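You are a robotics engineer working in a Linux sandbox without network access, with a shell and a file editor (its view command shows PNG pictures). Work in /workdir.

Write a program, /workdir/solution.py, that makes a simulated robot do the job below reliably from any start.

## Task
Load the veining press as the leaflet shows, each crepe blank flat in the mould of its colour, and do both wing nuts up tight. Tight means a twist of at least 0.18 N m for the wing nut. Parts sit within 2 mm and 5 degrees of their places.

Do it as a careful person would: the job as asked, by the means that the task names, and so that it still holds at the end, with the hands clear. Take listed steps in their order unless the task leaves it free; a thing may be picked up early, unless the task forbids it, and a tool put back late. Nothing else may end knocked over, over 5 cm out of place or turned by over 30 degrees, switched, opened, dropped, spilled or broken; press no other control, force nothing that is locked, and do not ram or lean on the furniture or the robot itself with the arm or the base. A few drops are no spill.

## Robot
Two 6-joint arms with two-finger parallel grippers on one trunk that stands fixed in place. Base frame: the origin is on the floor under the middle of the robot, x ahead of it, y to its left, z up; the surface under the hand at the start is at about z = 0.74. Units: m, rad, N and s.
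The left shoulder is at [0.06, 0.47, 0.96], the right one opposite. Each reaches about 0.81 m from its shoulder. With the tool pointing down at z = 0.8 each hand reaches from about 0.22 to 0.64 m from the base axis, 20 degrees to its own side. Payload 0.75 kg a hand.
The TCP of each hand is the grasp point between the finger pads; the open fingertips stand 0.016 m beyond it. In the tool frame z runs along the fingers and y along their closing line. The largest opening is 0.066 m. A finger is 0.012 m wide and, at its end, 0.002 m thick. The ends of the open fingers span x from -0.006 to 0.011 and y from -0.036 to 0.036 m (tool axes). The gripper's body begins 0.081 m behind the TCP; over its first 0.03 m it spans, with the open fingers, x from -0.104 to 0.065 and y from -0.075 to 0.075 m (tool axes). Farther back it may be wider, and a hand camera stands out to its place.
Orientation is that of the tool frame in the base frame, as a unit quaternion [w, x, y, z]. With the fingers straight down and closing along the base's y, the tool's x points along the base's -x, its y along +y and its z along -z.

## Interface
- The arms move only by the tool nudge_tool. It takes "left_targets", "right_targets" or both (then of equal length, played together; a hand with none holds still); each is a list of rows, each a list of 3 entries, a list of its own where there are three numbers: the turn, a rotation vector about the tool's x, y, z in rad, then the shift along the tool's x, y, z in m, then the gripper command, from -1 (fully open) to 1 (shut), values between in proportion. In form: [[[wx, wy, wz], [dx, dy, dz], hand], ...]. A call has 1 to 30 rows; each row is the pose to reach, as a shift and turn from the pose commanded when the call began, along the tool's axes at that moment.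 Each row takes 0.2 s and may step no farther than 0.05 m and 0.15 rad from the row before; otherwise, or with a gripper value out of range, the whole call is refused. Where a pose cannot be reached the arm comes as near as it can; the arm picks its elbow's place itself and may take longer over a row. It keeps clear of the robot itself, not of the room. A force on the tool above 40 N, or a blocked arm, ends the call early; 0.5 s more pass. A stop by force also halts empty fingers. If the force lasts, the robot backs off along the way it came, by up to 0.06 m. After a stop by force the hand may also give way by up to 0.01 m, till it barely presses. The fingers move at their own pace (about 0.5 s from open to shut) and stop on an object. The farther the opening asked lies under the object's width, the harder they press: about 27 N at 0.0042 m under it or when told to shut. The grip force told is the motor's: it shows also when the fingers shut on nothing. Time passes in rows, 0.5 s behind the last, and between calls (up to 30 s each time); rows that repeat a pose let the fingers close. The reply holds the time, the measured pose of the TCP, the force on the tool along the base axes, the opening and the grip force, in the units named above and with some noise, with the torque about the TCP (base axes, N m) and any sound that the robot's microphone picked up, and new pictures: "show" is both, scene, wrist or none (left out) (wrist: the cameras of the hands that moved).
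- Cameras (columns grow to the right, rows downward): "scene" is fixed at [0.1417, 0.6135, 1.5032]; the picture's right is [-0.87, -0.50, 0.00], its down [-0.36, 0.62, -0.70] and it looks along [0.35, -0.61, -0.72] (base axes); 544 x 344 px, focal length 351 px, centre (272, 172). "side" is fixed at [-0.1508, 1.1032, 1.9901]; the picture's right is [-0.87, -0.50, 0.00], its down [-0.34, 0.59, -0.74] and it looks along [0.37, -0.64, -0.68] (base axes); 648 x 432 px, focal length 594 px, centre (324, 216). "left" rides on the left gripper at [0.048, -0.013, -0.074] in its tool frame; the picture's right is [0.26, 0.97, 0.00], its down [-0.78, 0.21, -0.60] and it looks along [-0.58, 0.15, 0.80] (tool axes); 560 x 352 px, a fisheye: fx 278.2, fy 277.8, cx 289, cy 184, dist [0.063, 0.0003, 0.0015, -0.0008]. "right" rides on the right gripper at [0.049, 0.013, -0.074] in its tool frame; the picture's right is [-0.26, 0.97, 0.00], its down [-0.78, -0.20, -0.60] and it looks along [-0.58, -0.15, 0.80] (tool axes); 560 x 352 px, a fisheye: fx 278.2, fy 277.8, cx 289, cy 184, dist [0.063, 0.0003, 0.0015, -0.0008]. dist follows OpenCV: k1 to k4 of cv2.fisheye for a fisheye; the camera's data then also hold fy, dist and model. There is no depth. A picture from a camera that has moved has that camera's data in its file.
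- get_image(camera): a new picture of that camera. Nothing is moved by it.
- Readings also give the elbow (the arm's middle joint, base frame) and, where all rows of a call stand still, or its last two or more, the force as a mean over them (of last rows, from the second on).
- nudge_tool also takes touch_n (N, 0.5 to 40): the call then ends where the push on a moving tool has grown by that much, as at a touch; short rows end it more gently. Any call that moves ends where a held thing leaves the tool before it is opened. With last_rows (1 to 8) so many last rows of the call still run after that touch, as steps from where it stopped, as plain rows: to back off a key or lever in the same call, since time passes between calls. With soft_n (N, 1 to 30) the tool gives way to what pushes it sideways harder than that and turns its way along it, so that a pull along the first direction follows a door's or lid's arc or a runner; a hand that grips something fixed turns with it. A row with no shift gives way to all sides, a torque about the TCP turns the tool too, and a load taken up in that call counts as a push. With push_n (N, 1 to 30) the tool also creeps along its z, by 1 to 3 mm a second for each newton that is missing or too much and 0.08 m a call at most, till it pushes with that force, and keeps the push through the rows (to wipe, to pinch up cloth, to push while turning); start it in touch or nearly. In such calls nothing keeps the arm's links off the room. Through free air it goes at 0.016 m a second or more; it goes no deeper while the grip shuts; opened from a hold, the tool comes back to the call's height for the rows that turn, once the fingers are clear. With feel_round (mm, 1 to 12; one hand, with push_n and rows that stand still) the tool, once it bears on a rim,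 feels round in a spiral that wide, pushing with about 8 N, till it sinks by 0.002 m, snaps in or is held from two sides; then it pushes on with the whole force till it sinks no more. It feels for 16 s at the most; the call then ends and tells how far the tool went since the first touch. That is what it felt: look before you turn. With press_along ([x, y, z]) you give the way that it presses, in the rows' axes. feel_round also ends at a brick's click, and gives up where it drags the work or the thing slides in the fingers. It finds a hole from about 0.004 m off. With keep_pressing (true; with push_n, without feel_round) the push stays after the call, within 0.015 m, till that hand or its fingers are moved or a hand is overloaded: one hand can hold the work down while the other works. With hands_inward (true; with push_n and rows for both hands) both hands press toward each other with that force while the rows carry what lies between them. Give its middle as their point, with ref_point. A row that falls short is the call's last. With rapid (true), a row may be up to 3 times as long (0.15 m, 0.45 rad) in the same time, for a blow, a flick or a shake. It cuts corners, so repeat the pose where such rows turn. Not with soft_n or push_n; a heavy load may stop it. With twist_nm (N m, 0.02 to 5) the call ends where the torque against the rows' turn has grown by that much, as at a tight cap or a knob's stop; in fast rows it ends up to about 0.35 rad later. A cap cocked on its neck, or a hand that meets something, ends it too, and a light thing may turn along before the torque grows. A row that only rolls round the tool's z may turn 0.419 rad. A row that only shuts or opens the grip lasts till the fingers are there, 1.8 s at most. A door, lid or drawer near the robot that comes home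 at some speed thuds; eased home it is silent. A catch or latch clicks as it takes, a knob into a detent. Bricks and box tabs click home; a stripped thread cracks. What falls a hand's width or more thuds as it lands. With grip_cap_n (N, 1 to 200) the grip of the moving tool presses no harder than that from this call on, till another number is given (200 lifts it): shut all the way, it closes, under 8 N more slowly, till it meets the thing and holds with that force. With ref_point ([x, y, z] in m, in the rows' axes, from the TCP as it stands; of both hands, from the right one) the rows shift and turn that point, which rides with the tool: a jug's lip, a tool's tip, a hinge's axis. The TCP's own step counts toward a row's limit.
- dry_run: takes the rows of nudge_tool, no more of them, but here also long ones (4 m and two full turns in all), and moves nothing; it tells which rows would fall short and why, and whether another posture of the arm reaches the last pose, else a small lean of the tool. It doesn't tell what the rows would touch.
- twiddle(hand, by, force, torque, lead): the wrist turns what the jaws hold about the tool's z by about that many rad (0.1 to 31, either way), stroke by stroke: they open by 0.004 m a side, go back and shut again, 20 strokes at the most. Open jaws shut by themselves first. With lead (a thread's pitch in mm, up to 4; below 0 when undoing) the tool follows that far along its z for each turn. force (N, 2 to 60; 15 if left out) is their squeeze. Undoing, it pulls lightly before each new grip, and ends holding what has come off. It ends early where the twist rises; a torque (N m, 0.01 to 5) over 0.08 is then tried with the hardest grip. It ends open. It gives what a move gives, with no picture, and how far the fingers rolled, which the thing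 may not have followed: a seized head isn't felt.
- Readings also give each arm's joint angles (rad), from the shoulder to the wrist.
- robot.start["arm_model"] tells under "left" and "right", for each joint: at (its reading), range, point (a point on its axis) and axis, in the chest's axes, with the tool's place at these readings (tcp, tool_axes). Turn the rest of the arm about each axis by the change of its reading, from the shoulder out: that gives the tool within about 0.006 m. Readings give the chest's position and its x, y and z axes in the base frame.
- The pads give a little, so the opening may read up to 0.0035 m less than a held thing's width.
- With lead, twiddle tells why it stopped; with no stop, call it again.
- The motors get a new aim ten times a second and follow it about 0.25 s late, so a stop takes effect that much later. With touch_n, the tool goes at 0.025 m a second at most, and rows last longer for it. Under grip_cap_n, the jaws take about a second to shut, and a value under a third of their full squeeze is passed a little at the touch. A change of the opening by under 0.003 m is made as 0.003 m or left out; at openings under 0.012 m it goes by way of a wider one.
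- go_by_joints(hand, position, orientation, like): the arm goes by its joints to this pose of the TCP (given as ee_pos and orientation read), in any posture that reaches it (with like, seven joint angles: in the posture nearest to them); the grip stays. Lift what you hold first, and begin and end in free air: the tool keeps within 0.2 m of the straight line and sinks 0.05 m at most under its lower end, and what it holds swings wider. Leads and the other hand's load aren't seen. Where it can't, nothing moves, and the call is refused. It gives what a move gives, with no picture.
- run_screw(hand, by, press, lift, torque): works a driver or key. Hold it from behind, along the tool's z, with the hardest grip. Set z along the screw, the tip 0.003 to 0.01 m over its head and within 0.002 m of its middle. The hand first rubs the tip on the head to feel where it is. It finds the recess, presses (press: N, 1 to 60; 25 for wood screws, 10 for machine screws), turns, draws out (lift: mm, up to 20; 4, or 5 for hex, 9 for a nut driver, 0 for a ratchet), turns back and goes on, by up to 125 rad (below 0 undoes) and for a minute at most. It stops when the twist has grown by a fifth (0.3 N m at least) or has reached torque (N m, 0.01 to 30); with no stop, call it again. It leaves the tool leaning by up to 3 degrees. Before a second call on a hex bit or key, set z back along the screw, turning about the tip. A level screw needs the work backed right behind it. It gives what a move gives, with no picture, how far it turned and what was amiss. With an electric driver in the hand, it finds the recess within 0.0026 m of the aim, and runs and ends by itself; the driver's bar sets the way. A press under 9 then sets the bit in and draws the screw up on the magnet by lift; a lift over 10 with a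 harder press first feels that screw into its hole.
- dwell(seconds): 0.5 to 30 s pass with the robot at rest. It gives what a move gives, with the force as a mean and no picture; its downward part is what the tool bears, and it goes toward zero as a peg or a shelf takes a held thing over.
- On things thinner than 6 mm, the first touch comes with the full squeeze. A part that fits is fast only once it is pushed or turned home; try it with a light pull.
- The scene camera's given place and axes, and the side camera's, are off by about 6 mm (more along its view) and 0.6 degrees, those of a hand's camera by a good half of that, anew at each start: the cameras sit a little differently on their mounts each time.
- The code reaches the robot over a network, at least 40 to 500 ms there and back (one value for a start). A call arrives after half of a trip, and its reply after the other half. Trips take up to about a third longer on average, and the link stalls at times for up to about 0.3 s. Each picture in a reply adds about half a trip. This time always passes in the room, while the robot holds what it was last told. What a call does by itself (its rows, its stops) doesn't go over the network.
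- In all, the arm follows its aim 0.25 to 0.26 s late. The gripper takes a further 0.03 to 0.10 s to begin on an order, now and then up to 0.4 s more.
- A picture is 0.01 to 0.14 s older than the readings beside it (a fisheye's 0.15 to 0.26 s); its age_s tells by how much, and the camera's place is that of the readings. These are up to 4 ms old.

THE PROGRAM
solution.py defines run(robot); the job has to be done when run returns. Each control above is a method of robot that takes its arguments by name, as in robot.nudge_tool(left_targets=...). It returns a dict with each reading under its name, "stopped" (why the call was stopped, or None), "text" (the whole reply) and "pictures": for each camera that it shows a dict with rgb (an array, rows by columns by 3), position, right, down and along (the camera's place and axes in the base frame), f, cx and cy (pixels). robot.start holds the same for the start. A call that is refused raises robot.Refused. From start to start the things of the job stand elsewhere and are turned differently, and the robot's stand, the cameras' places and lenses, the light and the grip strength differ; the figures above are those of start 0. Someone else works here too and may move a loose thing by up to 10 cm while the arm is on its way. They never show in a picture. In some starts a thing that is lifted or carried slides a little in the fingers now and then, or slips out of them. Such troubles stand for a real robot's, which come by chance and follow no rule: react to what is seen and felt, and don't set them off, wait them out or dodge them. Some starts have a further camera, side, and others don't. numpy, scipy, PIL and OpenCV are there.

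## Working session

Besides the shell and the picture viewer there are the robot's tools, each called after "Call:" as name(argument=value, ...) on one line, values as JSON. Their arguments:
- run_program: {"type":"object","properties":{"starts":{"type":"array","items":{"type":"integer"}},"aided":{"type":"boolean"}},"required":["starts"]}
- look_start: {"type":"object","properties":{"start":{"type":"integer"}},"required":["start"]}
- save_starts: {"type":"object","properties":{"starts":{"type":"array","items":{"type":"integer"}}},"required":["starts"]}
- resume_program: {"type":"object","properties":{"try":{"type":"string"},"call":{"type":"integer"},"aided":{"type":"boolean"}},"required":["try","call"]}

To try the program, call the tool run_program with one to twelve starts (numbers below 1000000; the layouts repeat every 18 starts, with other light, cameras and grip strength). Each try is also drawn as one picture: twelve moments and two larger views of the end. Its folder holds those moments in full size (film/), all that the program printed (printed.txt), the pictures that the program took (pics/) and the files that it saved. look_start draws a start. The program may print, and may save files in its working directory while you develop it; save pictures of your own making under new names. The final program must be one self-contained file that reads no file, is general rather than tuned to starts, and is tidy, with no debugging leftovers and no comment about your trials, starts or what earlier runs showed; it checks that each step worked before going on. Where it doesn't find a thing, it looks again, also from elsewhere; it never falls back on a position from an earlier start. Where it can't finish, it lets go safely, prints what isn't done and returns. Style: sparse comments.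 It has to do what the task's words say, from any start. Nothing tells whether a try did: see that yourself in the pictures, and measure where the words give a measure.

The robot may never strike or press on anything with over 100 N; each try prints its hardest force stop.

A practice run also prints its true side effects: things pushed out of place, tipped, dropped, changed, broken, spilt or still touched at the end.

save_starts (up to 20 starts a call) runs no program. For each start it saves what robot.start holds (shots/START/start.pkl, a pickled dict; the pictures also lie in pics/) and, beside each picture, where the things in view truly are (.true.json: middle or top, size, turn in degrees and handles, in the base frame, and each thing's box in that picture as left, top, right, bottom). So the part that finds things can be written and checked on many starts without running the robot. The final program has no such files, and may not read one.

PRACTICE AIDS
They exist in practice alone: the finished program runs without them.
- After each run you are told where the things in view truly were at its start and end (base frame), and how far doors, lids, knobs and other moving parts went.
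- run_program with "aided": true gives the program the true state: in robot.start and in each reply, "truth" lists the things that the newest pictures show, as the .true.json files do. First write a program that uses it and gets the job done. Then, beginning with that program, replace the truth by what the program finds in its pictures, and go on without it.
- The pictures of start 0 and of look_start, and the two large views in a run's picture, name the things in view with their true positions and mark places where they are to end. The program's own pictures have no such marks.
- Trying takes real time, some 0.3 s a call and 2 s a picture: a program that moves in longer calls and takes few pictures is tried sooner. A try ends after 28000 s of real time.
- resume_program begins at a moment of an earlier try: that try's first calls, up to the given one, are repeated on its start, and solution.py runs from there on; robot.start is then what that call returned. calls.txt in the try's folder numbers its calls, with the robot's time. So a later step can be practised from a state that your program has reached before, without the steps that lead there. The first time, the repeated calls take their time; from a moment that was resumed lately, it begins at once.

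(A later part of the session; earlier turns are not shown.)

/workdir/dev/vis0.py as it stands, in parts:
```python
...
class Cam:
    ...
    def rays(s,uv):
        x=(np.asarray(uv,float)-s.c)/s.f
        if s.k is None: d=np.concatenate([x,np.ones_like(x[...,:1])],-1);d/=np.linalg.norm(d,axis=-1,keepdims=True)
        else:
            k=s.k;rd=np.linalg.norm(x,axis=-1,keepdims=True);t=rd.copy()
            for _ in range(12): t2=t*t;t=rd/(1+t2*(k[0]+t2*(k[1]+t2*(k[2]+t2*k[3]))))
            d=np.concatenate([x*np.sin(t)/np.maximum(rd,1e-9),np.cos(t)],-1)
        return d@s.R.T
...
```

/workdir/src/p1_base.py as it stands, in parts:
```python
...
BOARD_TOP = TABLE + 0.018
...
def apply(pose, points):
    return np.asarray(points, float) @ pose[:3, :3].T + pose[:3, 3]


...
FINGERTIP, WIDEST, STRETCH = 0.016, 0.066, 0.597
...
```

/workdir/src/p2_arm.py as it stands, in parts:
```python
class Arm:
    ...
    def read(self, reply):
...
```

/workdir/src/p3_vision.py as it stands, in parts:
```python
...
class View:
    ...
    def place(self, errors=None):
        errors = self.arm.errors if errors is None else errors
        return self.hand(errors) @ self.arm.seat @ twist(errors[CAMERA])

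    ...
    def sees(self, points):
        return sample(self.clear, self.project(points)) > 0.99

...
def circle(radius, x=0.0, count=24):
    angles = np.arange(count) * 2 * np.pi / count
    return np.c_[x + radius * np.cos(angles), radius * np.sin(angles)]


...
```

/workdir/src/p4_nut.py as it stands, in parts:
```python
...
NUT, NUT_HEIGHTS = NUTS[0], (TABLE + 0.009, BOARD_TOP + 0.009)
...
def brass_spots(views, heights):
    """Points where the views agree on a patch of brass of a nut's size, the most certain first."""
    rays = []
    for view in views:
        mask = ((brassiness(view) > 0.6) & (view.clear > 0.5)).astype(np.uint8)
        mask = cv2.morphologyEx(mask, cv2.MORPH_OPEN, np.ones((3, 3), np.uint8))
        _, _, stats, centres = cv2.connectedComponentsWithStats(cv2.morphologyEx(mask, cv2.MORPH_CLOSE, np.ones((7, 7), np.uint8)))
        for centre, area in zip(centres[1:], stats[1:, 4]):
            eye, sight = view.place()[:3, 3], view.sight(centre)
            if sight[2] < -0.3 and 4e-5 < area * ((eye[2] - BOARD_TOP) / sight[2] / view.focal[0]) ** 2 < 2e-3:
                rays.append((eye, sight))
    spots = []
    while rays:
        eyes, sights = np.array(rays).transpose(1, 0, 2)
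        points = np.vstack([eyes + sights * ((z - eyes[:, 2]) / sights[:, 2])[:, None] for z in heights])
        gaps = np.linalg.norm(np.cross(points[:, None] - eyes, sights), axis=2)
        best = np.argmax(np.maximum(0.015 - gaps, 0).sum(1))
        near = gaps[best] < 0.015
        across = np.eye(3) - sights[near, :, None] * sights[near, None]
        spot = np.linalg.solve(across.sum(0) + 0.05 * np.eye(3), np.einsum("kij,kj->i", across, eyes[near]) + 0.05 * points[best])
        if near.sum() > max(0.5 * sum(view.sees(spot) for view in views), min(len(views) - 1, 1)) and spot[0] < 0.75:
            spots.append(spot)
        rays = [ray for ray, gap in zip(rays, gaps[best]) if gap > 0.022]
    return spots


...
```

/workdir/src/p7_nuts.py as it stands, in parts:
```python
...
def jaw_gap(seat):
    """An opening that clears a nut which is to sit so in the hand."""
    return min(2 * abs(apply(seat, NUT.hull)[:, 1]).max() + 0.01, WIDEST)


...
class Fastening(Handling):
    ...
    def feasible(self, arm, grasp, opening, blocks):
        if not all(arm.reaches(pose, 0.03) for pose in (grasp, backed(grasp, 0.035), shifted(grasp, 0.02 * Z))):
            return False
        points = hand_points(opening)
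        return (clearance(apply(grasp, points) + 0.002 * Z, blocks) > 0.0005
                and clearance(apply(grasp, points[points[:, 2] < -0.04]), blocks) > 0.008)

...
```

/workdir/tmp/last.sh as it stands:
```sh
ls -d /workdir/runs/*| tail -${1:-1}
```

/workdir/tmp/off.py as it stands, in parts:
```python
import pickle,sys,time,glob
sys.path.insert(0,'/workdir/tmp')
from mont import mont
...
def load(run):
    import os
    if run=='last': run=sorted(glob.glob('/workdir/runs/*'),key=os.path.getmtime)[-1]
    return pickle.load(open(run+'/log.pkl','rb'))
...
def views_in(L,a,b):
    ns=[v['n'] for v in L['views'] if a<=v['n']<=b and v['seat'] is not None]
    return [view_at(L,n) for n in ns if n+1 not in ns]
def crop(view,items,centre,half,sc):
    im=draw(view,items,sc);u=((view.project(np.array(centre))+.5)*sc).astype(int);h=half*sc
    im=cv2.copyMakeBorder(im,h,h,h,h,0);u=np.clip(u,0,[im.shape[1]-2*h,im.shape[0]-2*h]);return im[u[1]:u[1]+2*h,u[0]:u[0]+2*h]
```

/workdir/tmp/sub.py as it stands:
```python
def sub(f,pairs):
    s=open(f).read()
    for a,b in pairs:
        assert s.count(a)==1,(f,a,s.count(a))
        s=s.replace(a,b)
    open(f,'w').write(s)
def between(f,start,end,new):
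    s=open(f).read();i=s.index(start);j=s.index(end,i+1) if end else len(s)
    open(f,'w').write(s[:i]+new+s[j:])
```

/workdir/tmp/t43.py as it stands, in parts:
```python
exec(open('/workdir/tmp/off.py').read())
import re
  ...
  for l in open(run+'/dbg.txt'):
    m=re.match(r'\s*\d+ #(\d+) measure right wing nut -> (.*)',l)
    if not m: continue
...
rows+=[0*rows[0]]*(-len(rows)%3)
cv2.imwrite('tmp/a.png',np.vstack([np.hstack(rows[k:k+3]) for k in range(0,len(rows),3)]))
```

```bash
cd /workdir; for r in $(sh tmp/last.sh 1); do echo $r; cat $r/dbg.txt | sed 's/seat .*//; s/pick wing nut at (.*) toolz/pick toolz/; s/measure right wing nut//' | grep -v "held wing\|picked" | cut -c1-160; done
```

```text
/workdir/runs/051_start7
 218 #8  -> (451.6 -356.0 766.2 yaw 62.6 tilt 90.0 roll -19)
 218 #8 pick toolz [-0.25 -0.05 -0.97] tooly [ 0.45  0.88 -0.16] 
 233 #17    closed: open 38.0 tips z [758.55 763.1  760.9  765.46] force [-1.4, -0.7, -0.9]
 237 #20 setting_down nut (299.4 -356.5 743.1 yaw 0.7 tilt 22.9 roll -4) toolz [ 0.13 -0.82 -0.56]
 269 #34  -> (299.4 -355.9 740.0 yaw -3.4 tilt 0.0 roll 0)
 269 #34 pick toolz [-0.04 -0.64 -0.76] tooly [ 1.   -0.06  0.  ] 
 290 #45    closed: open 38.5 tips z [755.43 755.46 747.75 747.78] force [0.0, 0.7, -0.3]
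 294 #48 setting_down nut (300.0 -360.1 747.8 yaw 22.5 tilt 80.2 roll 0) toolz [-0.25  0.6  -0.76]
 320 #61  -> (301.2 -359.2 747.7 yaw 23.7 tilt 90.0 roll -17)
 320 #61 pick toolz [-0.21  0.13 -0.97] tooly [ 0.91  0.4  -0.14] 
 333 #68    closed: open 37.7 tips z [739.66 743.52 742.01 745.87] force [-0.1, -1.7, 5.5]
 337 #71 setting_down nut (299.4 -356.5 743.1 yaw 0.7 tilt 22.9 roll -4) toolz [ 0.13 -0.82 -0.56]
 366 #85  -> (298.1 -357.1 740.0 yaw -5.5 tilt 0.0 roll 0)
 366 #85 pick toolz [-0.06 -0.64 -0.76] tooly [ 1.  -0.1  0. ] 
 381 #93    closed: open 38.2 tips z [755.12 755.24 747.52 747.64] force [1.1, 1.4, -0.6]
 385 #96 setting_down nut (300.0 -360.1 747.8 yaw 22.5 tilt 80.2 roll 0) toolz [-0.25  0.6  -0.76]
 414 #109  -> (302.2 -367.0 753.1 yaw 21.8 tilt 122.0 roll 0)
 414 #109 pick toolz [-0.24  0.6  -0.76] tooly [0.93 0.37 0.  ] 
 432 #117    closed: open 38.0 tips z [739.92 739.89 747.72 747.69] force [-0.7, -0.1, 0.5]
 435 #120 setting_down nut (300.0 -356.5 743.1 yaw -0.0 tilt 22.9 roll 0) toolz [-0.   -0.85 -0.52]
 473 #136  -> (299.3 -355.5 740.0 yaw -0.1 tilt 0.0 roll -0)
 473 #136 pick toolz [-0.   -0.64 -0.76] tooly [ 1. -0. -0.] 
 494 #146    closed: open 38.5 tips z [756.22 756.32 748.56 748.66] force [-1.6, -1.3, -0.1]
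 498 #149 setting_down nut (300.0 -360.1 747.8 yaw 22.5 tilt 80.2 roll 0) toolz [-0.25  0.6  -0.76]
 523 #161  -> (300.8 -366.4 753.3 yaw 23.7 tilt 122.0 roll -0)
 523 #161 pick toolz [-0.26  0.59 -0.76] tooly [ 0.92  0.4  -0.  ] 
 537 #169    closed: open 37.7 tips z [739.6  739.58 747.23 747.21] force [-0.2, -0.2, 1.4]
 541 #172 setting_down nut (300.0 -356.1 743.4 yaw 0.0 tilt 25.8 roll -0) toolz [ 0.   -0.84 -0.55]
 573 #187  -> (300.1 -356.9 740.1 yaw 2.1 tilt 0.0 roll 0)
 573 #187 pick toolz [ 0.02 -0.64 -0.76] tooly [1.   0.04 0.  ] 
 586 #194    closed: open 38.2 tips z [755.75 755.73 748.03 748.01] force [-0.8, -0.7, 0.5]
 589 #197 setting_down nut (300.0 -360.1 747.8 yaw 22.5 tilt 80.2 roll -0) toolz [-0.25  0.6  -0.76]
 615 #209  -> (301.2 -366.5 753.1 yaw 21.8 tilt 122.0 roll 0)
 615 #209 pick toolz [-0.24  0.6  -0.76] tooly [0.93 0.37 0.  ] 
 634 #221    closed: open 38.2 tips z [739.43 739.23 747.09 746.88] force [-0.3, 0.1, 1.9]
 638 #224 setting_down nut (300.1 -356.9 742.7 yaw -0.1 tilt 20.1 roll 1) toolz [-0.03 -0.84 -0.55]
 672 #238  -> (300.3 -352.6 740.2 yaw 174.2 tilt 0.0 roll -0)
 672 #238 pick toolz [ 0.06  0.64 -0.76] tooly [-0.99  0.1  -0.  ] 
 684 #245    closed: open 38.5 tips z [755.94 755.98 748.29 748.34] force [1.1, -0.5, 0.1]
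 688 #248 setting_down nut (300.0 -360.1 747.8 yaw 22.5 tilt 80.2 roll 0) toolz [-0.26  0.6  -0.76]
 719 #263  -> (296.7 -361.0 748.2 yaw 22.0 tilt 90.0 roll 18)
 719 #263 pick toolz [ 0.06  0.24 -0.97] tooly [0.92 0.37 0.15] 
 741 #274    closed: open 38.0 tips z [747.59 739.75 750.04 742.2 ] force [-5.9, -2.8, 12.6]
 745 #277    held: LOST
 745 #277 setting_down nut (300.5 -356.5 743.1 yaw -0.6 tilt 22.9 roll 3) toolz [-0.11 -0.81 -0.57]
 780 #293  -> (297.1 -354.7 740.3 yaw -5.2 tilt 0.0 roll -0)
 780 #293 pick toolz [-0.06 -0.64 -0.76] tooly [ 1.   -0.09 -0.  ] 
 799 #302    closed: open 38.2 tips z [755.73 755.7  748.08 748.05] force [1.2, 1.5, 2.5]
 803 #305 setting_down nut (300.0 -360.1 747.8 yaw 22.5 tilt 80.2 roll -0) toolz [-0.25  0.6  -0.76]
 828 #317  -> (301.0 -358.2 747.8 yaw 21.6 tilt 89.8 roll -18)
 828 #317 pick toolz [-0.22  0.13 -0.97] tooly [ 0.92  0.36 -0.16] 
 843 #325    closed: open 37.7 tips z [740.18 744.09 742.49 746.39] force [0.2, -0.9, 2.3]
 847 #328 setting_down nut (300.4 -357.4 742.3 yaw -21.9 tilt 17.2 roll -4) toolz [-0.13 -0.82 -0.56]
 854 #330   STOP right stopped in row 4 (right hand): the held thing left the tool; the commanded pose is now the measured one ['stopped in row 4 (right hand): 
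 881 #342  -> (302.0 -350.9 740.2 yaw -98.7 tilt 0.0 roll 0)
 881 #342 pick toolz [-0.64  0.1  -0.76] tooly [-0.15 -0.99  0.  ] 
 896 #349    closed: open 38.2 tips z [755.87 755.65 748.09 747.87] force [0.1, -0.1, 0.0]
 901 #353 setting_down nut (300.0 -360.1 747.8 yaw 22.5 tilt 80.2 roll -0) toolz [-0.24  0.59 -0.77]
 938 #368  -> (302.4 -359.6 748.3 yaw 20.8 tilt 89.9 roll -18)
 938 #368 pick toolz [-0.21  0.13 -0.97] tooly [ 0.92  0.35 -0.16] 
 957 #376    closed: open 38.0 tips z [740.11 745.21 742.46 747.55] force [0.9, -0.1, 0.6]
 961 #379 setting_down nut (299.6 -357.4 742.3 yaw 0.4 tilt 17.2 roll -2) toolz [ 0.12 -0.83 -0.55]
 966 #380   STOP right stopped in row 17 (right hand): the held thing left the tool; the commanded pose is now the measured one ['stopped in row 17 (right hand)
 968 #381 TROUBLE the right arm was stopped on its way
 991 #391  -> None
1013 #400  -> None
1034 #410  -> None
1051 #416  -> None
1072 #424  -> None
1089 #432  -> None
1109 #440  -> None
1126 #447  -> None
1126 #447  -> None
1145 #453  -> None
1162 #460  -> None
1162 #460  -> None
1186 #470  -> None
1205 #477  -> (605.5 -176.7 748.1 yaw -178.4 tilt 90.0 roll 0)
1205 #477  -> None
1231 #486  -> None
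1248 #492  -> (605.3 -176.6 748.2 yaw -177.8 tilt 90.1 roll 1)
1267 #499  -> None
1282 #506  -> (321.0 -358.4 752.8 yaw 95.6 tilt 122.0 roll 0)
1282 #506 find right wing nut -> (321.0 -358.4 752.8 yaw 95.6 tilt 122.0 roll 0)
1282 #506 pick toolz [-0.  0. -1.] tooly [ 0.1 -1.  -0. ] 
1299 #515    closed: open 38.2 tips z [740.11 740.1  740.18 740.16] force [-2.1, -0.2, 8.8]
1304 #519 setting_down None
1304 #519 setting_down nut (340.0 -360.0 747.9 yaw 22.5 tilt 85.9 roll 0) toolz [ 0.22 -0.51 -0.83]
1338 #535  -> (340.5 -366.7 753.4 yaw 23.1 tilt 122.0 roll -0)
1338 #535 pick toolz [-0.25  0.59 -0.76] tooly [ 0.92  0.39 -0.  ] 
1353 #543    closed: open 38.2 tips z [738.36 738.74 746.02 746.41] force [-0.5, 0.6, 1.3]
1357 #546 setting_down nut (300.2 -357.3 742.4 yaw -0.1 tilt 17.2 roll 1) toolz [-0.05 -0.86 -0.51]
1390 #560  -> (299.3 -353.6 740.4 yaw -2.8 tilt 0.0 roll -0)
1390 #560 pick toolz [-0.03 -0.64 -0.76] tooly [ 1.   -0.05 -0.  ] 
1408 #568    closed: open 38.5 tips z [755.71 755.94 748.06 748.29] force [0.1, 1.2, 0.1]
1412 #571 setting_down nut (300.0 -360.1 747.8 yaw 22.5 tilt 80.2 roll 0) toolz [-0.25  0.6  -0.76]
1441 #583  -> (300.5 -359.1 748.1 yaw 22.7 tilt 90.0 roll -17)
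1441 #583 pick toolz [-0.21  0.13 -0.97] tooly [ 0.91  0.38 -0.15] 
1459 #591    closed: open 38.0 tips z [740.2  744.75 742.58 747.13] force [1.0, 0.0, 1.8]
1463 #594 setting_down nut (299.5 -357.4 742.3 yaw 0.5 tilt 17.2 roll -3) toolz [ 0.15 -0.81 -0.56]
1494 #608  -> (298.8 -354.5 740.0 yaw -178.0 tilt 0.0 roll 0)
1494 #608 pick toolz [-0.02  0.64 -0.76] tooly [-1.   -0.03  0.  ] 
1503 #611 TROUBLE the wing nut is no longer where it was
1505 #612 cpu 59
```

```bash
cd /workdir && cat > tmp/ed.py <<'E'
import sys;sys.path.insert(0,'/workdir/tmp')
from sub import *
between('src/p4_nut.py',"        _, _, stats, centres","    spots = []","""        mask = cv2.morphologyEx(mask, cv2.MORPH_CLOSE, np.ones((7, 7), np.uint8))
        _, labels, stats, centres = cv2.connectedComponentsWithStats(mask)
        depth = cv2.distanceTransform(mask, cv2.DIST_L2, 3)
        for k in range(1, len(centres)):
            eye, sight = view.place()[:3, 3], view.sight(centres[k])
            scale = (BOARD_TOP - eye[2]) / min(sight[2], -0.3) / view.focal[0]
            if sight[2] < -0.3 and max(stats[k, 2:4]) * scale < 0.06 and depth[labels == k].max() * scale > 0.0035:
                rays.append((eye, sight))
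""")
sub('src/p7_nuts.py',[("[:, 1]).max() + 0.01, WIDEST)","[:, 1]).max() + 0.009, WIDEST)"),("apply(grasp, points) + 0.002 * Z, blocks) > 0.0005","apply(grasp, points) + 0.003 * Z, blocks) > 0.0005")])
E
python3 tmp/ed.py
cat > tmp/t44.py <<'E'
exec(open('/workdir/tmp/off.py').read())
ims=[];good=0
for run,a,b,true in (('runs/051_start7',382,506,[(0.321,-0.358),(0.605,-0.17)]),('runs/049_start3',1,79,[(0.617,-0.437),(0.555,-0.34)]),('runs/049_start7',1,73,[(0.605,-0.17),(0.506,-0.357)])):
  L=load(run);E=L['views'][-1]['errors']
  for v in views_in(L,a,b):
    v.arm.errors=E
    S=brass_spots([v],NUT_HEIGHTS)
    for t in true:
        p=np.r_[t,0.755];d=np.linalg.norm(v.place()[:3,3]-p)
        if v.sees(p+np.c_[circle(0.02),np.zeros(24)]).all() and d<0.42:
            if any(np.linalg.norm(s[:2]-t)<0.03 for s in S): good+=1
            else: print('missed',run,v.n,t,'%.2f'%d);im=crop(v,[],p,40,2);cv2.putText(im,'miss',(2,14),0,.5,(0,0,255));ims.append(im)
    for s in S:
        if min(np.linalg.norm(s[:2]-t) for t in true)>0.03 and 0.17<s[0] and abs(s[1])<0.6: ims.append(crop(v,[],s,40,2));print('false',run,v.n,s*1e3)
print(good)
ims+=[0*ims[0]]*(-len(ims)%9)
cv2.imwrite('tmp/a.png',np.vstack([np.hstack(ims[k:k+9]) for k in range(0,len(ims),9)]))
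E
python3 tmp/t44.py
```

```text
false runs/051_start7 394 [421.97 162.49 749.  ]
false runs/051_start7 394 [486.46 203.59 767.  ]
false runs/051_start7 412 [422.34 128.81 767.  ]
false runs/051_start7 412 [492.15 245.92 749.  ]
false runs/051_start7 416 [586.18 -35.07 749.  ]
false runs/051_start7 416 [ 577.24 -138.58  767.  ]
missed runs/051_start7 422 (0.605, -0.17) 0.19
false runs/051_start7 422 [ 584.92 -147.16  767.  ]
false runs/051_start7 427 [587.1  -82.71 767.  ]
false runs/051_start7 434 [494.64  71.62 767.  ]
false runs/051_start7 434 [489.72 193.87 767.  ]
false runs/051_start7 434 [523.97 546.12 749.  ]
false runs/051_start7 434 [510.88 438.02 767.  ]
false runs/051_start7 436 [510.77 196.28 767.  ]
false runs/051_start7 443 [484.48  92.44 767.  ]
false runs/051_start7 443 [437.53 169.5  749.  ]
false runs/051_start7 447 [484.26  92.52 767.  ]
false runs/051_start7 447 [438.05 169.6  749.  ]
false runs/051_start7 460 [461.96 133.3  767.  ]
false runs/051_start7 463 [566.25 224.3  749.  ]
false runs/051_start7 463 [498.02 192.74 767.  ]
false runs/051_start7 466 [497.63 194.31 767.  ]
false runs/051_start7 466 [411.58 146.33 767.  ]
false runs/051_start7 468 [494.42 174.98 749.  ]
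false runs/051_start7 468 [497.63 204.18 767.  ]
false runs/051_start7 470 [565.98 235.25 749.  ]
false runs/051_start7 470 [420.83 166.16 749.  ]
false runs/051_start7 470 [504.79 199.02 767.  ]
false runs/051_start7 473 [479.22 248.24 749.  ]
false runs/051_start7 473 [667.83 -27.54 749.  ]
false runs/051_start7 479 [ 674.81 -403.82  749.  ]
false runs/051_start7 479 [ 677.08 -352.8   749.  ]
false runs/051_start7 488 [651.19 -39.27 749.  ]
false runs/051_start7 490 [594.49 -47.58 749.  ]
false runs/051_start7 492 [ 369.26 -335.06  767.  ]
false runs/051_start7 504 [ 552.08 -203.71  767.  ]
false runs/049_start3 12 [509.15 263.09 749.  ]
false runs/049_start3 15 [ 690.43 -343.55  767.  ]
false runs/049_start3 15 [ 697.1  -271.61  749.  ]
false runs/049_start3 17 [ 670.16 -341.25  771.29]
false runs/049_start3 17 [ 715.82 -270.87  749.  ]
false runs/049_start3 19 [449.42 -60.48 767.  ]
false runs/049_start3 23 [539.49 -78.01 767.  ]
false runs/049_start3 23 [ 684.4  -338.97  767.  ]
false runs/049_start3 23 [ 721.16 -273.12  749.  ]
missed runs/049_start3 26 (0.555, -0.34) 0.31
false runs/049_start3 26 [ 586.52 -330.04  749.  ]
false runs/049_start3 28 [ 680.73 -274.88  767.  ]
false runs/049_start3 34 [ 713.9  -360.15  749.  ]
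false runs/049_start3 36 [506.82 261.33 749.  ]
false runs/049_start3 38 [563.12 415.83 749.  ]
false runs/049_start3 40 [569.61 233.52 767.  ]
false runs/049_start3 40 [522.77 213.76 767.  ]
false runs/049_start3 42 [ 713.38 -309.81  749.  ]
false runs/049_start3 42 [516.22 462.89 749.  ]
false runs/049_start3 45 [488.55 274.35 749.  ]
false runs/049_start3 47 [ 722.12 -359.47  749.  ]
false runs/049_start3 47 [ 586.8  -367.46  749.  ]
false runs/049_start3 47 [573.96 237.2  767.  ]
false runs/049_start3 47 [526.82 237.1  749.  ]
false runs/049_start3 47 [ 679.41 -286.24  767.  ]
false runs/049_start3 49 [ 720.52 -311.07  749.  ]
false runs/049_start3 49 [ 716.59 -377.12  749.  ]
false runs/049_start3 57 [559.92 -53.37 749.  ]
false runs/049_start3 59 [421.72 -38.57 749.  ]
false runs/049_start3 61 [500.5  234.86 749.  ]
false runs/049_start7 5 [514.06  73.28 749.  ]
false runs/049_start7 5 [ 703.54 -328.7   767.  ]
false runs/049_start7 7 [549.71  88.17 767.  ]
false runs/049_start7 11 [497.9  206.01 767.  ]
false runs/049_start7 15 [ 674.12 -344.91  767.  ]
false runs/049_start7 15 [ 573.7  -196.32  767.  ]
false runs/049_start7 17 [667.43 -24.88 749.  ]
false runs/049_start7 19 [625.64 -18.7  767.  ]
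false runs/049_start7 25 [ 560.99 -201.2   767.  ]
false runs/049_start7 33 [575.5  206.96 767.  ]
false runs/049_start7 33 [551.59 357.96 749.  ]
false runs/049_start7 38 [498.32 201.28 767.  ]
false runs/049_start7 40 [500.7  222.19 749.  ]
false runs/049_start7 42 [497.36 194.94 767.  ]
missed runs/049_start7 46 (0.605, -0.17) 0.34
false runs/049_start7 46 [ 525.96 -400.65  749.  ]
false runs/049_start7 46 [618.17 239.05 749.  ]
false runs/049_start7 46 [ 572.37 -144.91  767.  ]
false runs/049_start7 50 [595.96 -49.52 749.  ]
false runs/049_start7 56 [ 710.9  -335.02  749.  ]
false runs/049_start7 56 [654.93 -32.55 749.  ]
false runs/049_start7 64 [ 699.12 -347.93  749.  ]
missed runs/049_start7 66 (0.605, -0.17) 0.30
false runs/049_start7 66 [ 576.42 -196.48  767.  ]
79
```

View /workdir/tmp/a.png

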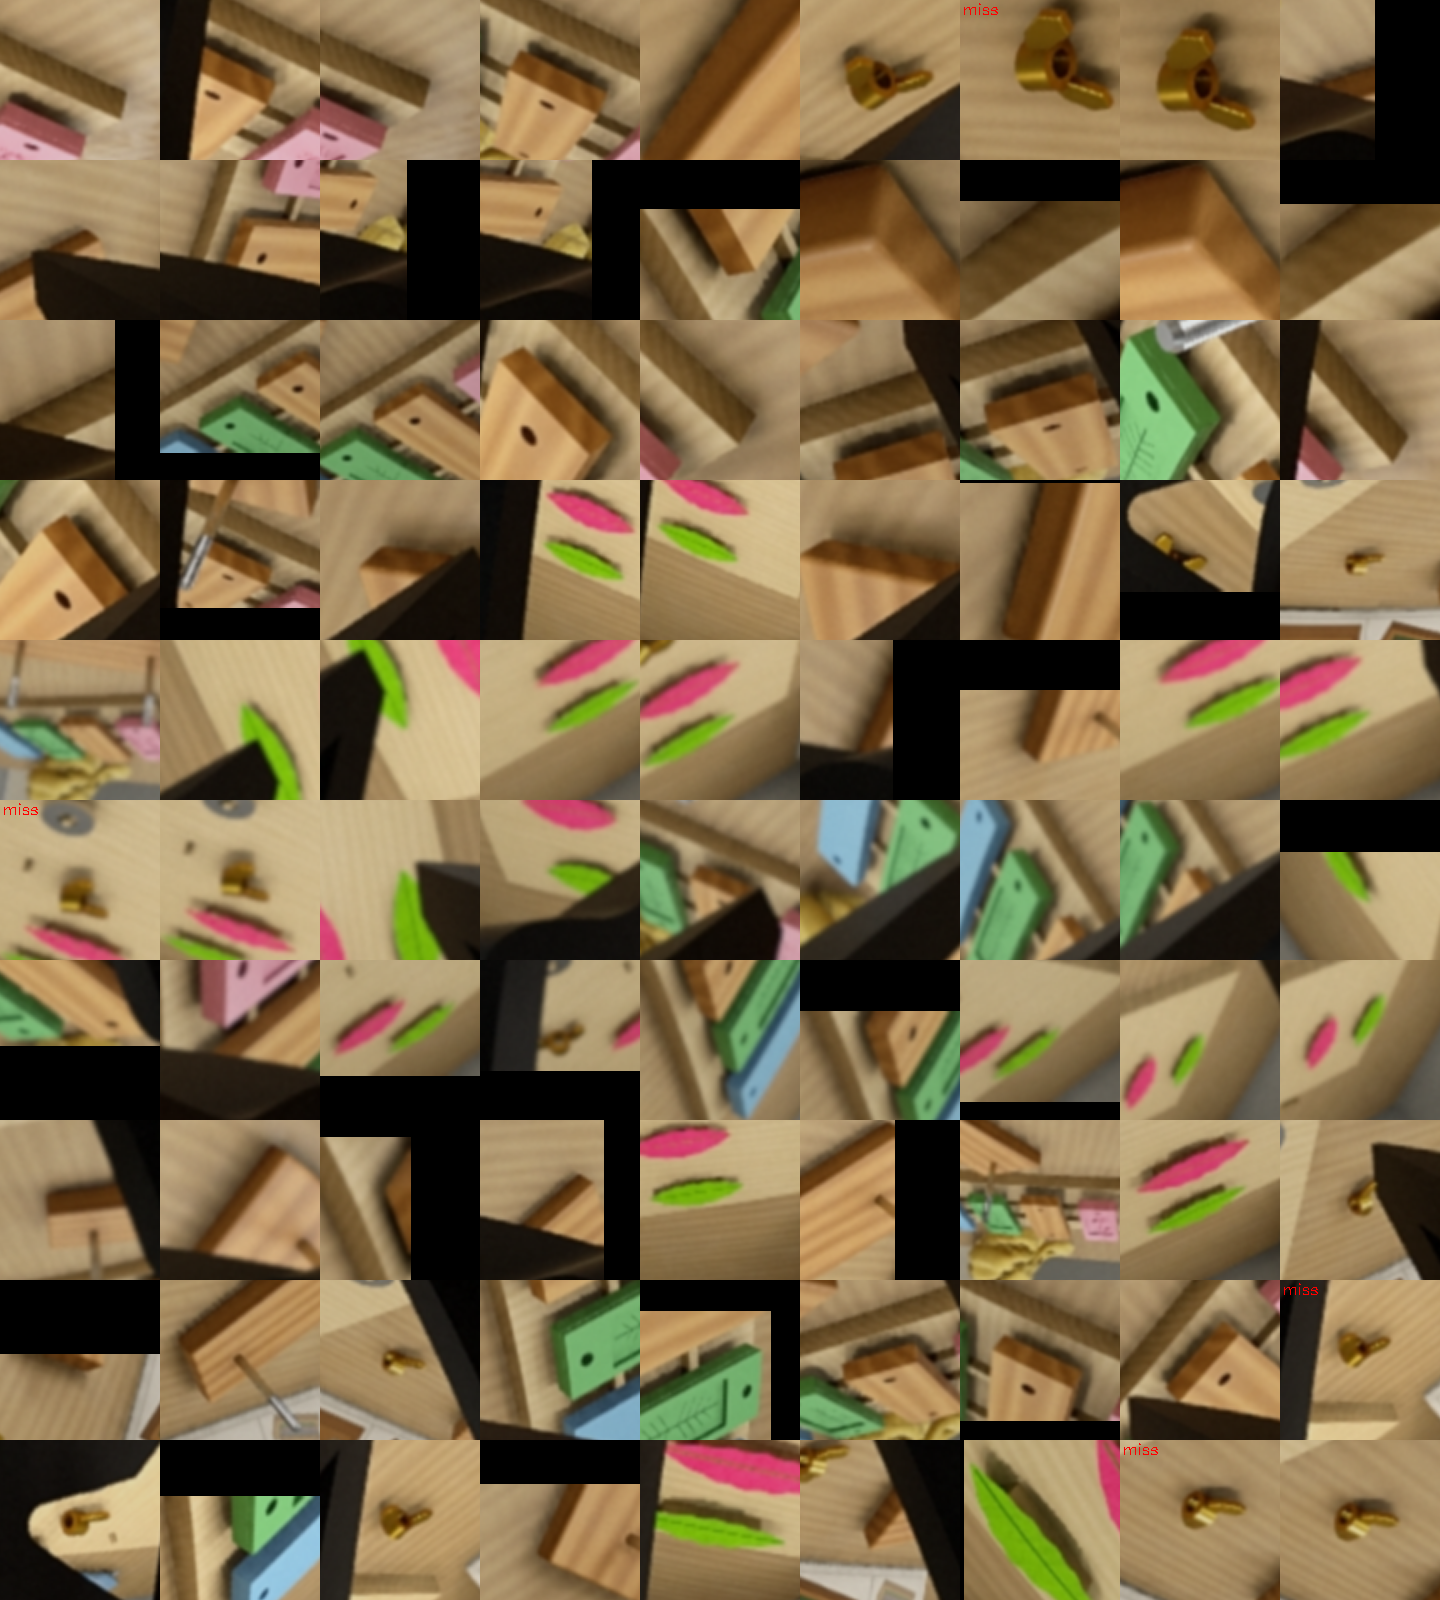

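```bash
cd /workdir; ls; ls src dev; wc -l src/*; cat src/p1_base.py src/p2_arm.py
```

```text
__pycache__
build.sh
dev
pics
runs
shots
solution.py
src
start0
tmp
dev:
dbg.py
e1.py
e10.py
e11.py
e12.py
e12b.py
e13.py
e14.py
e15.py
e16.py
e17.py
e18.py
e19.py
e2.py
e20.py
e21.py
e22.py
e23.py
e24.py
e25.py
e26.py
e27.py
e28.py
e29.py
e3.py
e30.py
e31.py
e32.py
e33.py
e34.py
e4.py
e5.py
e6.py
e7.py
e8.py
e9.py
kin.py
lib0.py
setup.py
state.py
vis0.py

src:
p1_base.py
p2_arm.py
p3_vision.py
p4_nut.py
p5_bench.py
p6_handling.py
p7_nuts.py
p8_job.py
  171 src/p1_base.py
  180 src/p2_arm.py
  399 src/p3_vision.py
  158 src/p4_nut.py
  253 src/p5_bench.py
  207 src/p6_handling.py
  115 src/p7_nuts.py
  107 src/p8_job.py
 1590 total
"""Loads the veining press in the leaflet's order and does both wing nuts up tight."""
import itertools

import cv2
import numpy as np
from scipy.spatial.transform import Rotation

TABLE = 0.74
BOARD_TOP = TABLE + 0.018
X, Y, Z = np.eye(3)


class Trouble(Exception):
    """A step did not work."""


# ---------------------------------------------------------------- geometry

def turn(vector):
    vector = np.asarray(vector, float)
    angle = np.sqrt(vector @ vector)
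    if angle < 1e-12:
        return np.eye(3)
    x, y, z = vector / angle
    k = np.array([[0, -z, y], [z, 0, -x], [-y, x, 0]])
    return np.eye(3) + np.sin(angle) * k + (1 - np.cos(angle)) * k @ k


def rotvec(matrix):
    return Rotation.from_matrix(matrix[:3, :3]).as_rotvec()


def frame(position=(0, 0, 0), axes=np.eye(3)):
    pose = np.eye(4)
    pose[:3, :3], pose[:3, 3] = axes, position
    return pose


def flat(x, y, z, yaw):
    return frame((x, y, z), turn(yaw * Z))


def twist(vector):
    return frame(vector[:3], turn(vector[3:6]))


def inverse(pose):
    return frame(-pose[:3, 3] @ pose[:3, :3], pose[:3, :3].T)


def apply(pose, points):
    return np.asarray(points, float) @ pose[:3, :3].T + pose[:3, 3]


def shifted(pose, shift):
    return frame(pose[:3, 3] + shift, pose[:3, :3])


def turned(pose, vector, about):
    """The pose after a turn about a point, both given in the base frame."""
    r = turn(vector)
    return frame(about + r @ (pose[:3, 3] - about), r @ pose[:3, :3])


def nudged(pose, change, axes):
    """The pose after a shift along some axes and a turn about them."""
    return shifted(turned(pose, axes @ change[3:], pose[:3, 3]), axes @ change[:3])


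def blend(start, end, part):
    axes = start[:3, :3] @ turn(part * rotvec(inverse(start) @ end))
    return frame(start[:3, 3] + part * (end[:3, 3] - start[:3, 3]), axes)


def apart(a, b):
    """Distance and angle between two poses."""
    return np.linalg.norm(a[:3, 3] - b[:3, 3]), np.linalg.norm(rotvec(inverse(a) @ b))


def yaw_of(pose):
    return np.arctan2(pose[1, 0], pose[0, 0])


def tilt_of(pose):
    return np.arccos(np.clip(pose[2, 2], -1, 1))


def heading(angle):
    return np.array([np.cos(angle), np.sin(angle), 0])


def unit(vector):
    return vector / np.linalg.norm(vector, axis=-1, keepdims=True)


def cheapest_first(options):
    return [option for _, option in sorted(options, key=lambda option: option[0])]


def wrap(angle, period=2 * np.pi):
    return (angle + period / 2) % period - period / 2


def pointing(yaw, pitch=0.0, slope=0.0):
    """Axes of a tool that points down with its camera looking along yaw.

    Pitch swings the fingertips forward about the closing line, slope swings them to the left.
    """
    return turn(yaw * Z) @ turn(slope * X) @ turn(-pitch * Y) @ np.diag([-1.0, 1, -1])


# ---------------------------------------------------------------- arm model

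UPPER_ARM, FOREARM, HAND, KINK = 0.30585, 0.3, 0.19974, 0.19595
FINGERTIP, WIDEST, STRETCH = 0.016, 0.066, 0.597
LOWEST = np.array([-2.9, -1.7, 0.46, -2.9, 0.12, -2.98])
HIGHEST = np.array([2.9, 1.205, 2.9, 2.9, 2.13, 2.98])
SAG = np.array([0, 2.9, 2.2, 3.0, 3.0, 0]) * 1e-3
FRICTION = np.array([5.5, 1.5, 3.0, 4.5, 5.0, 6.0]) * 1e-3
FRICTION_PER_LOAD = np.array([0, 1.5, 1.2, 1.5, 1.5, 0]) * 1e-3
JOG_SCATTER = np.array([1.2, 1.5, 1.8, 1.2, 1.2, 1.2]) * 1e-3

# What is calibrated: joint zeros, the camera's seat, its lens, and the arm's mount.
JOINTS, CAMERA, LENS, MOUNT = slice(0, 6), slice(6, 12), slice(12, 15), slice(15, 21)
ERROR_SPREAD = np.r_[0.002, 0.02, 0.02, 0.04, 0.04, 0.06, [0.004] * 3, [0.007] * 3,
                     2.5, 2.5, 0.005, 1e-6, 1e-6, 0.003, 0.01, 0.01, 1e-6]


def chain(shoulder, q):
    """Points on the joints' axes, the axes, and the pose of the TCP."""
    waist = turn(q[0] * Z)
    elbow = shoulder + UPPER_ARM * (waist @ turn((q[1] + KINK) * Y))[:, 2]
    forearm = waist @ turn((q[1] + q[2]) * Y)
    wrist = elbow + FOREARM * forearm[:, 2]
    rolled = forearm @ turn(q[3] * Z)
    tool = rolled @ turn(q[4] * Y) @ turn(q[5] * Z)
    points = np.array([shoulder, shoulder, elbow, wrist, wrist, wrist])
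    axes = np.array([Z, waist[:, 1], waist[:, 1], forearm[:, 2], rolled[:, 1], tool[:, 2]])
    return points, axes, frame(wrist + HAND * tool[:, 2], tool)


def forward(shoulder, q):
    return chain(shoulder, q)[2]


def jacobian(shoulder, q, point):
    points, axes, _ = chain(shoulder, q)
    return np.vstack([np.cross(axes, point - points).T, axes.T])


def solve_joints(shoulder, pose):
    wrist = pose[:3, 3] - HAND * pose[:3, 2] - shoulder
    cosine = (wrist @ wrist - UPPER_ARM ** 2 - FOREARM ** 2) / (2 * UPPER_ARM * FOREARM)
    bend = np.arccos(np.clip(cosine, -1, 1))
    waist = np.arctan2(wrist[1], wrist[0])
    lift = (np.arctan2(np.hypot(wrist[0], wrist[1]), wrist[2]) - KINK
            - np.arctan2(FOREARM * np.sin(bend), UPPER_ARM + FOREARM * np.cos(bend)))
    m = (turn(waist * Z) @ turn((lift + bend + KINK) * Y)).T @ pose[:3, :3]
    return np.array([waist, lift, bend + KINK, np.arctan2(m[1, 2], m[0, 2]),
                     np.arccos(np.clip(m[2, 2], -1, 1)), np.arctan2(m[2, 1], -m[2, 0])])


def gravity_load(shoulder, q):
    points, axes, tool = chain(shoulder, q)
    hand = points[3] + 0.09 * tool[:3, 2] - 0.015 * tool[:3, 0]
    load = np.zeros(6)
    for centre, mass, joints in ((points[1:3].mean(0), 0.8, 2), (points[2:4].mean(0), 0.7, 3), (hand, 0.9, 6)):
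        load[:joints] += (axes * np.cross(centre - points, -9.81 * mass * Z)).sum(1)[:joints]
    return load


class Arm:
    """One arm, steered joint by joint so that sag, friction and joint offsets can be made up for."""

    def __init__(self, robot, side):
        self.robot, self.side = robot, side
        self.sign = 1 if side == "left" else -1
        self.shoulder = np.array([0.06, 0.47 * self.sign, 0.96])
        self.joint_signs = np.array([-1, 1, 1, -1, 1, -1]) if side == "left" else np.ones(6)
        self.errors = np.zeros(len(ERROR_SPREAD))
        self.groups = []
        self.table_tones = None
        self.trim = np.zeros(6)
        self.width = WIDEST
        self.read(robot.start)
        self.goal, self.aim = self.q.copy(), self.q.copy()
        self.seat = inverse(self.pose) @ camera_of(robot.start["pictures"][side])
        self.view = None
        self.held, self.pinched = None, 0.0

    def read(self, reply):
        self.reply = reply
        w, x, y, z = reply[self.side + "_orientation"]
        told = frame(reply[self.side + "_ee_pos"], Rotation.from_quat([x, y, z, w]).as_matrix())
        q = np.delete(reply[self.side + "_joint angles"], 2) * self.joint_signs
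        pose = forward(self.shoulder, q)
        weights = np.repeat([1 / 0.00006, 1 / 0.0006], 3)
        miss = np.r_[told[:3, 3] - pose[:3, 3], rotvec(told @ inverse(pose))] * weights
        j = jacobian(self.shoulder, q, pose[:3, 3]) * weights[:, None]
        self.q = q + np.linalg.solve(j.T @ j + np.eye(6) / 0.0004 ** 2, j.T @ miss)
        self.opening = reply[self.side + "_opening"]

    def mount(self, errors):
        foot = np.r_[self.shoulder[:2], TABLE]
        return frame(foot) @ twist(errors[MOUNT]) @ frame(-foot)

    def placed(self, q, errors=None):
        """Where the tool truly is at these readings."""
        errors = self.errors if errors is None else errors
        return self.mount(errors) @ forward(self.shoulder, q + errors[JOINTS])

    @property
    def pose(self):
        return self.placed(self.q)

    @property
    def target(self):
        return self.placed(self.goal)

    def joints(self, pose):
        return solve_joints(self.shoulder, inverse(self.mount(self.errors)) @ pose) - self.errors[JOINTS]

    def reaches(self, pose, margin=0.0):
        q = self.joints(pose)
        return all(np.all((LOWEST + margin < v) & (v < HIGHEST - margin)) for v in (q, q + self.errors[JOINTS]))

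    def resting(self, q):
        """The aim that holds the joints here with no load on their friction."""
        return q - SAG * gravity_load(self.shoulder, q) - self.trim

    def drag(self, q):
        return FRICTION + FRICTION_PER_LOAD * abs(gravity_load(self.shoulder, q))

    def send(self, aims, **options):
        """Plays joint aims as rows. Returns False if the robot ended a call early."""
        steps = []
        for aim in aims:
            last = steps[-1] if steps else self.aim
            distance, angle = apart(forward(self.shoulder, last), forward(self.shoulder, aim))
            count = int(max(distance / 0.044, angle / 0.135)) + 1
            steps += [last + (aim - last) * (k + 1) / count for k in range(count)]
        for first in range(0, len(steps), 30):
            part = steps[first:first + 30]
            origin = inverse(forward(self.shoulder, self.aim))
            moves = [origin @ forward(self.shoulder, aim) for aim in part]
            if not self.call([(rotvec(m), m[:3, 3]) for m in moves], part[-1], **options):
                return False
        return True

    def call(self, moves, aim, **options):
        grip = float(np.clip(1 - 2 * self.width / WIDEST, -1, 1))
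        rows = [[[float(v) for v in spin], [float(v) for v in shift], grip] for spin, shift in moves]
        self.read(self.robot.nudge_tool(**{self.side + "_targets": rows}, **options))
        self.aim = aim
        if self.reply["stopped"] or "out of reach" in self.reply["text"]:
            self.goal, self.aim = self.q.copy(), self.resting(self.q)
            return False
        return True

    def follow(self, path, ease=True, **options):
        """Runs through joint readings, each aim set ahead against the friction, and eases off at the end."""
        aims = []
        for q in path:
            aims.append(self.resting(q) + self.drag(q) * np.clip((q - self.goal) / 3e-4, -1, 1))
            self.goal = q
        return self.send(aims + [self.resting(self.goal)] * ease, **options)

    def between(self, start, end):
        """Joint readings along a straight line."""
        distance, angle = apart(start, end)
        count = int(max(distance / 0.01, angle / 0.05)) + 1
        return [self.joints(blend(start, end, (k + 1) / count)) for k in range(count)]

    def run_through(self, path, step=0.04, **options):
        """Follows a path at so much a row, starting and ending gently."""
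        path = np.array([self.goal] + list(path))
        poses = [forward(self.shoulder, q) for q in path]
        lengths = np.cumsum([0] + [max(d, a * 0.32) + 1e-7 for d, a in map(apart, poses, poses[1:])])
        for count in range(1, 400):
            speeds = np.minimum(step, np.minimum(0.012 * np.arange(1, count + 1), 0.003 * np.arange(count, 0, -1) ** 1.6))
            if speeds.sum() >= lengths[-1]:
                break
        marks = np.cumsum(speeds) * lengths[-1] / speeds.sum()
        return self.follow(np.array([np.interp(marks, lengths, joint) for joint in path.T]).T, **options)

    def line(self, pose, step=0.04, **options):
        if not self.reaches(pose, -0.02):
            raise Trouble(f"the {self.side} arm does not reach")
        return self.run_through(self.between(self.target, pose), step, **options)

    def settle(self, pose, within=0.001, points=((0, 0, FINGERTIP),), tries=8, height=0.5):
        """Jogs the joints, the wrist's rather than the others, till some points of the tool are at their places."""
        gain, last, weights = np.array([1, 1.25, 1, 1, 1, 1]), np.zeros(6), np.array([1, 1, height])
        for left in range(tries, -1, -1):
            now = apply(self.pose, points)
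            off, askew = (apply(pose, points) - now) * weights, rotvec(pose @ inverse(self.pose))
            if np.linalg.norm(off, axis=1).max() < within and np.linalg.norm(askew) < 0.02 or not left:
                break
            slopes = [jacobian(self.shoulder, self.q, point) for point in now]
            rows = np.vstack([j[:3] * weights[:, None] for j in slopes] + [0.03 * slopes[0][3:]])
            wanted, options = np.r_[off.ravel(), 0.03 * askew], []
            for chosen in itertools.product((0, 1), repeat=6):
                step = np.linalg.solve((rows * chosen).T @ (rows * chosen) + 1e-5 * np.eye(6), (rows * chosen).T @ wanted)
                options.append((np.sum((rows @ step - wanted) ** 2) + np.sum((rows * chosen * JOG_SCATTER) ** 2), step))
            step = cheapest_first(options)[0]
            way = np.sign(step)
            gain, last = gain + 0.15 * (way * last > 0) - 0.1 * (way * last < 0), way
            goal = self.q + step
            if not self.send([self.resting(goal) + gain * way * self.drag(goal), self.resting(goal)]):
                break
            self.trim += 0.1 * abs(way) * np.clip(self.q - goal, -0.005, 0.005)
        self.goal = self.q.copy()
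        return np.linalg.norm(off, axis=1).max()

    def relax(self):
        """Stops pressing on what the tool touches."""
        self.goal = self.q.copy()
        self.send([self.resting(self.q)])

    def roll(self, angle, step=0.3, **options):
        """Turns the last joint alone. Returns False if that was stopped."""
        count = int(abs(angle) / step) + 1
        self.goal = self.goal + angle * np.eye(6)[5]
        return self.call([(angle * (k + 1) / count * Z, 0 * Z) for k in range(count)], self.aim + angle * np.eye(6)[5], **options)

    def grip(self, width, force=200):
        self.width, self.view = width, None
        return self.send([self.aim] * 2, grip_cap_n=force)

    def look(self):
        """A picture taken while the arm stood still."""
        for _ in range(4):
            before = self.pose
            self.send([self.aim], show="wrist")
            distance, angle = apart(before, self.pose)
            if distance < 0.0004 and angle < 0.0015:
                break
        self.view = View(self.reply["pictures"][self.side], self)
        return self.view

    def resync(self):
        """Makes the robot's commanded pose known again. Only for free air."""
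        aim = self.resting(self.q)
        pose = forward(self.shoulder, aim)
        x, y, z, w = Rotation.from_matrix(pose[:3, :3]).as_quat()
        like = np.insert(aim * self.joint_signs, 2, 0)
        self.read(self.robot.go_by_joints(hand=self.side, position=pose[:3, 3].tolist(),
                                          orientation=[float(v) for v in (w, x, y, z)], like=like.tolist()))
        self.goal, self.aim = self.q.copy(), aim
```

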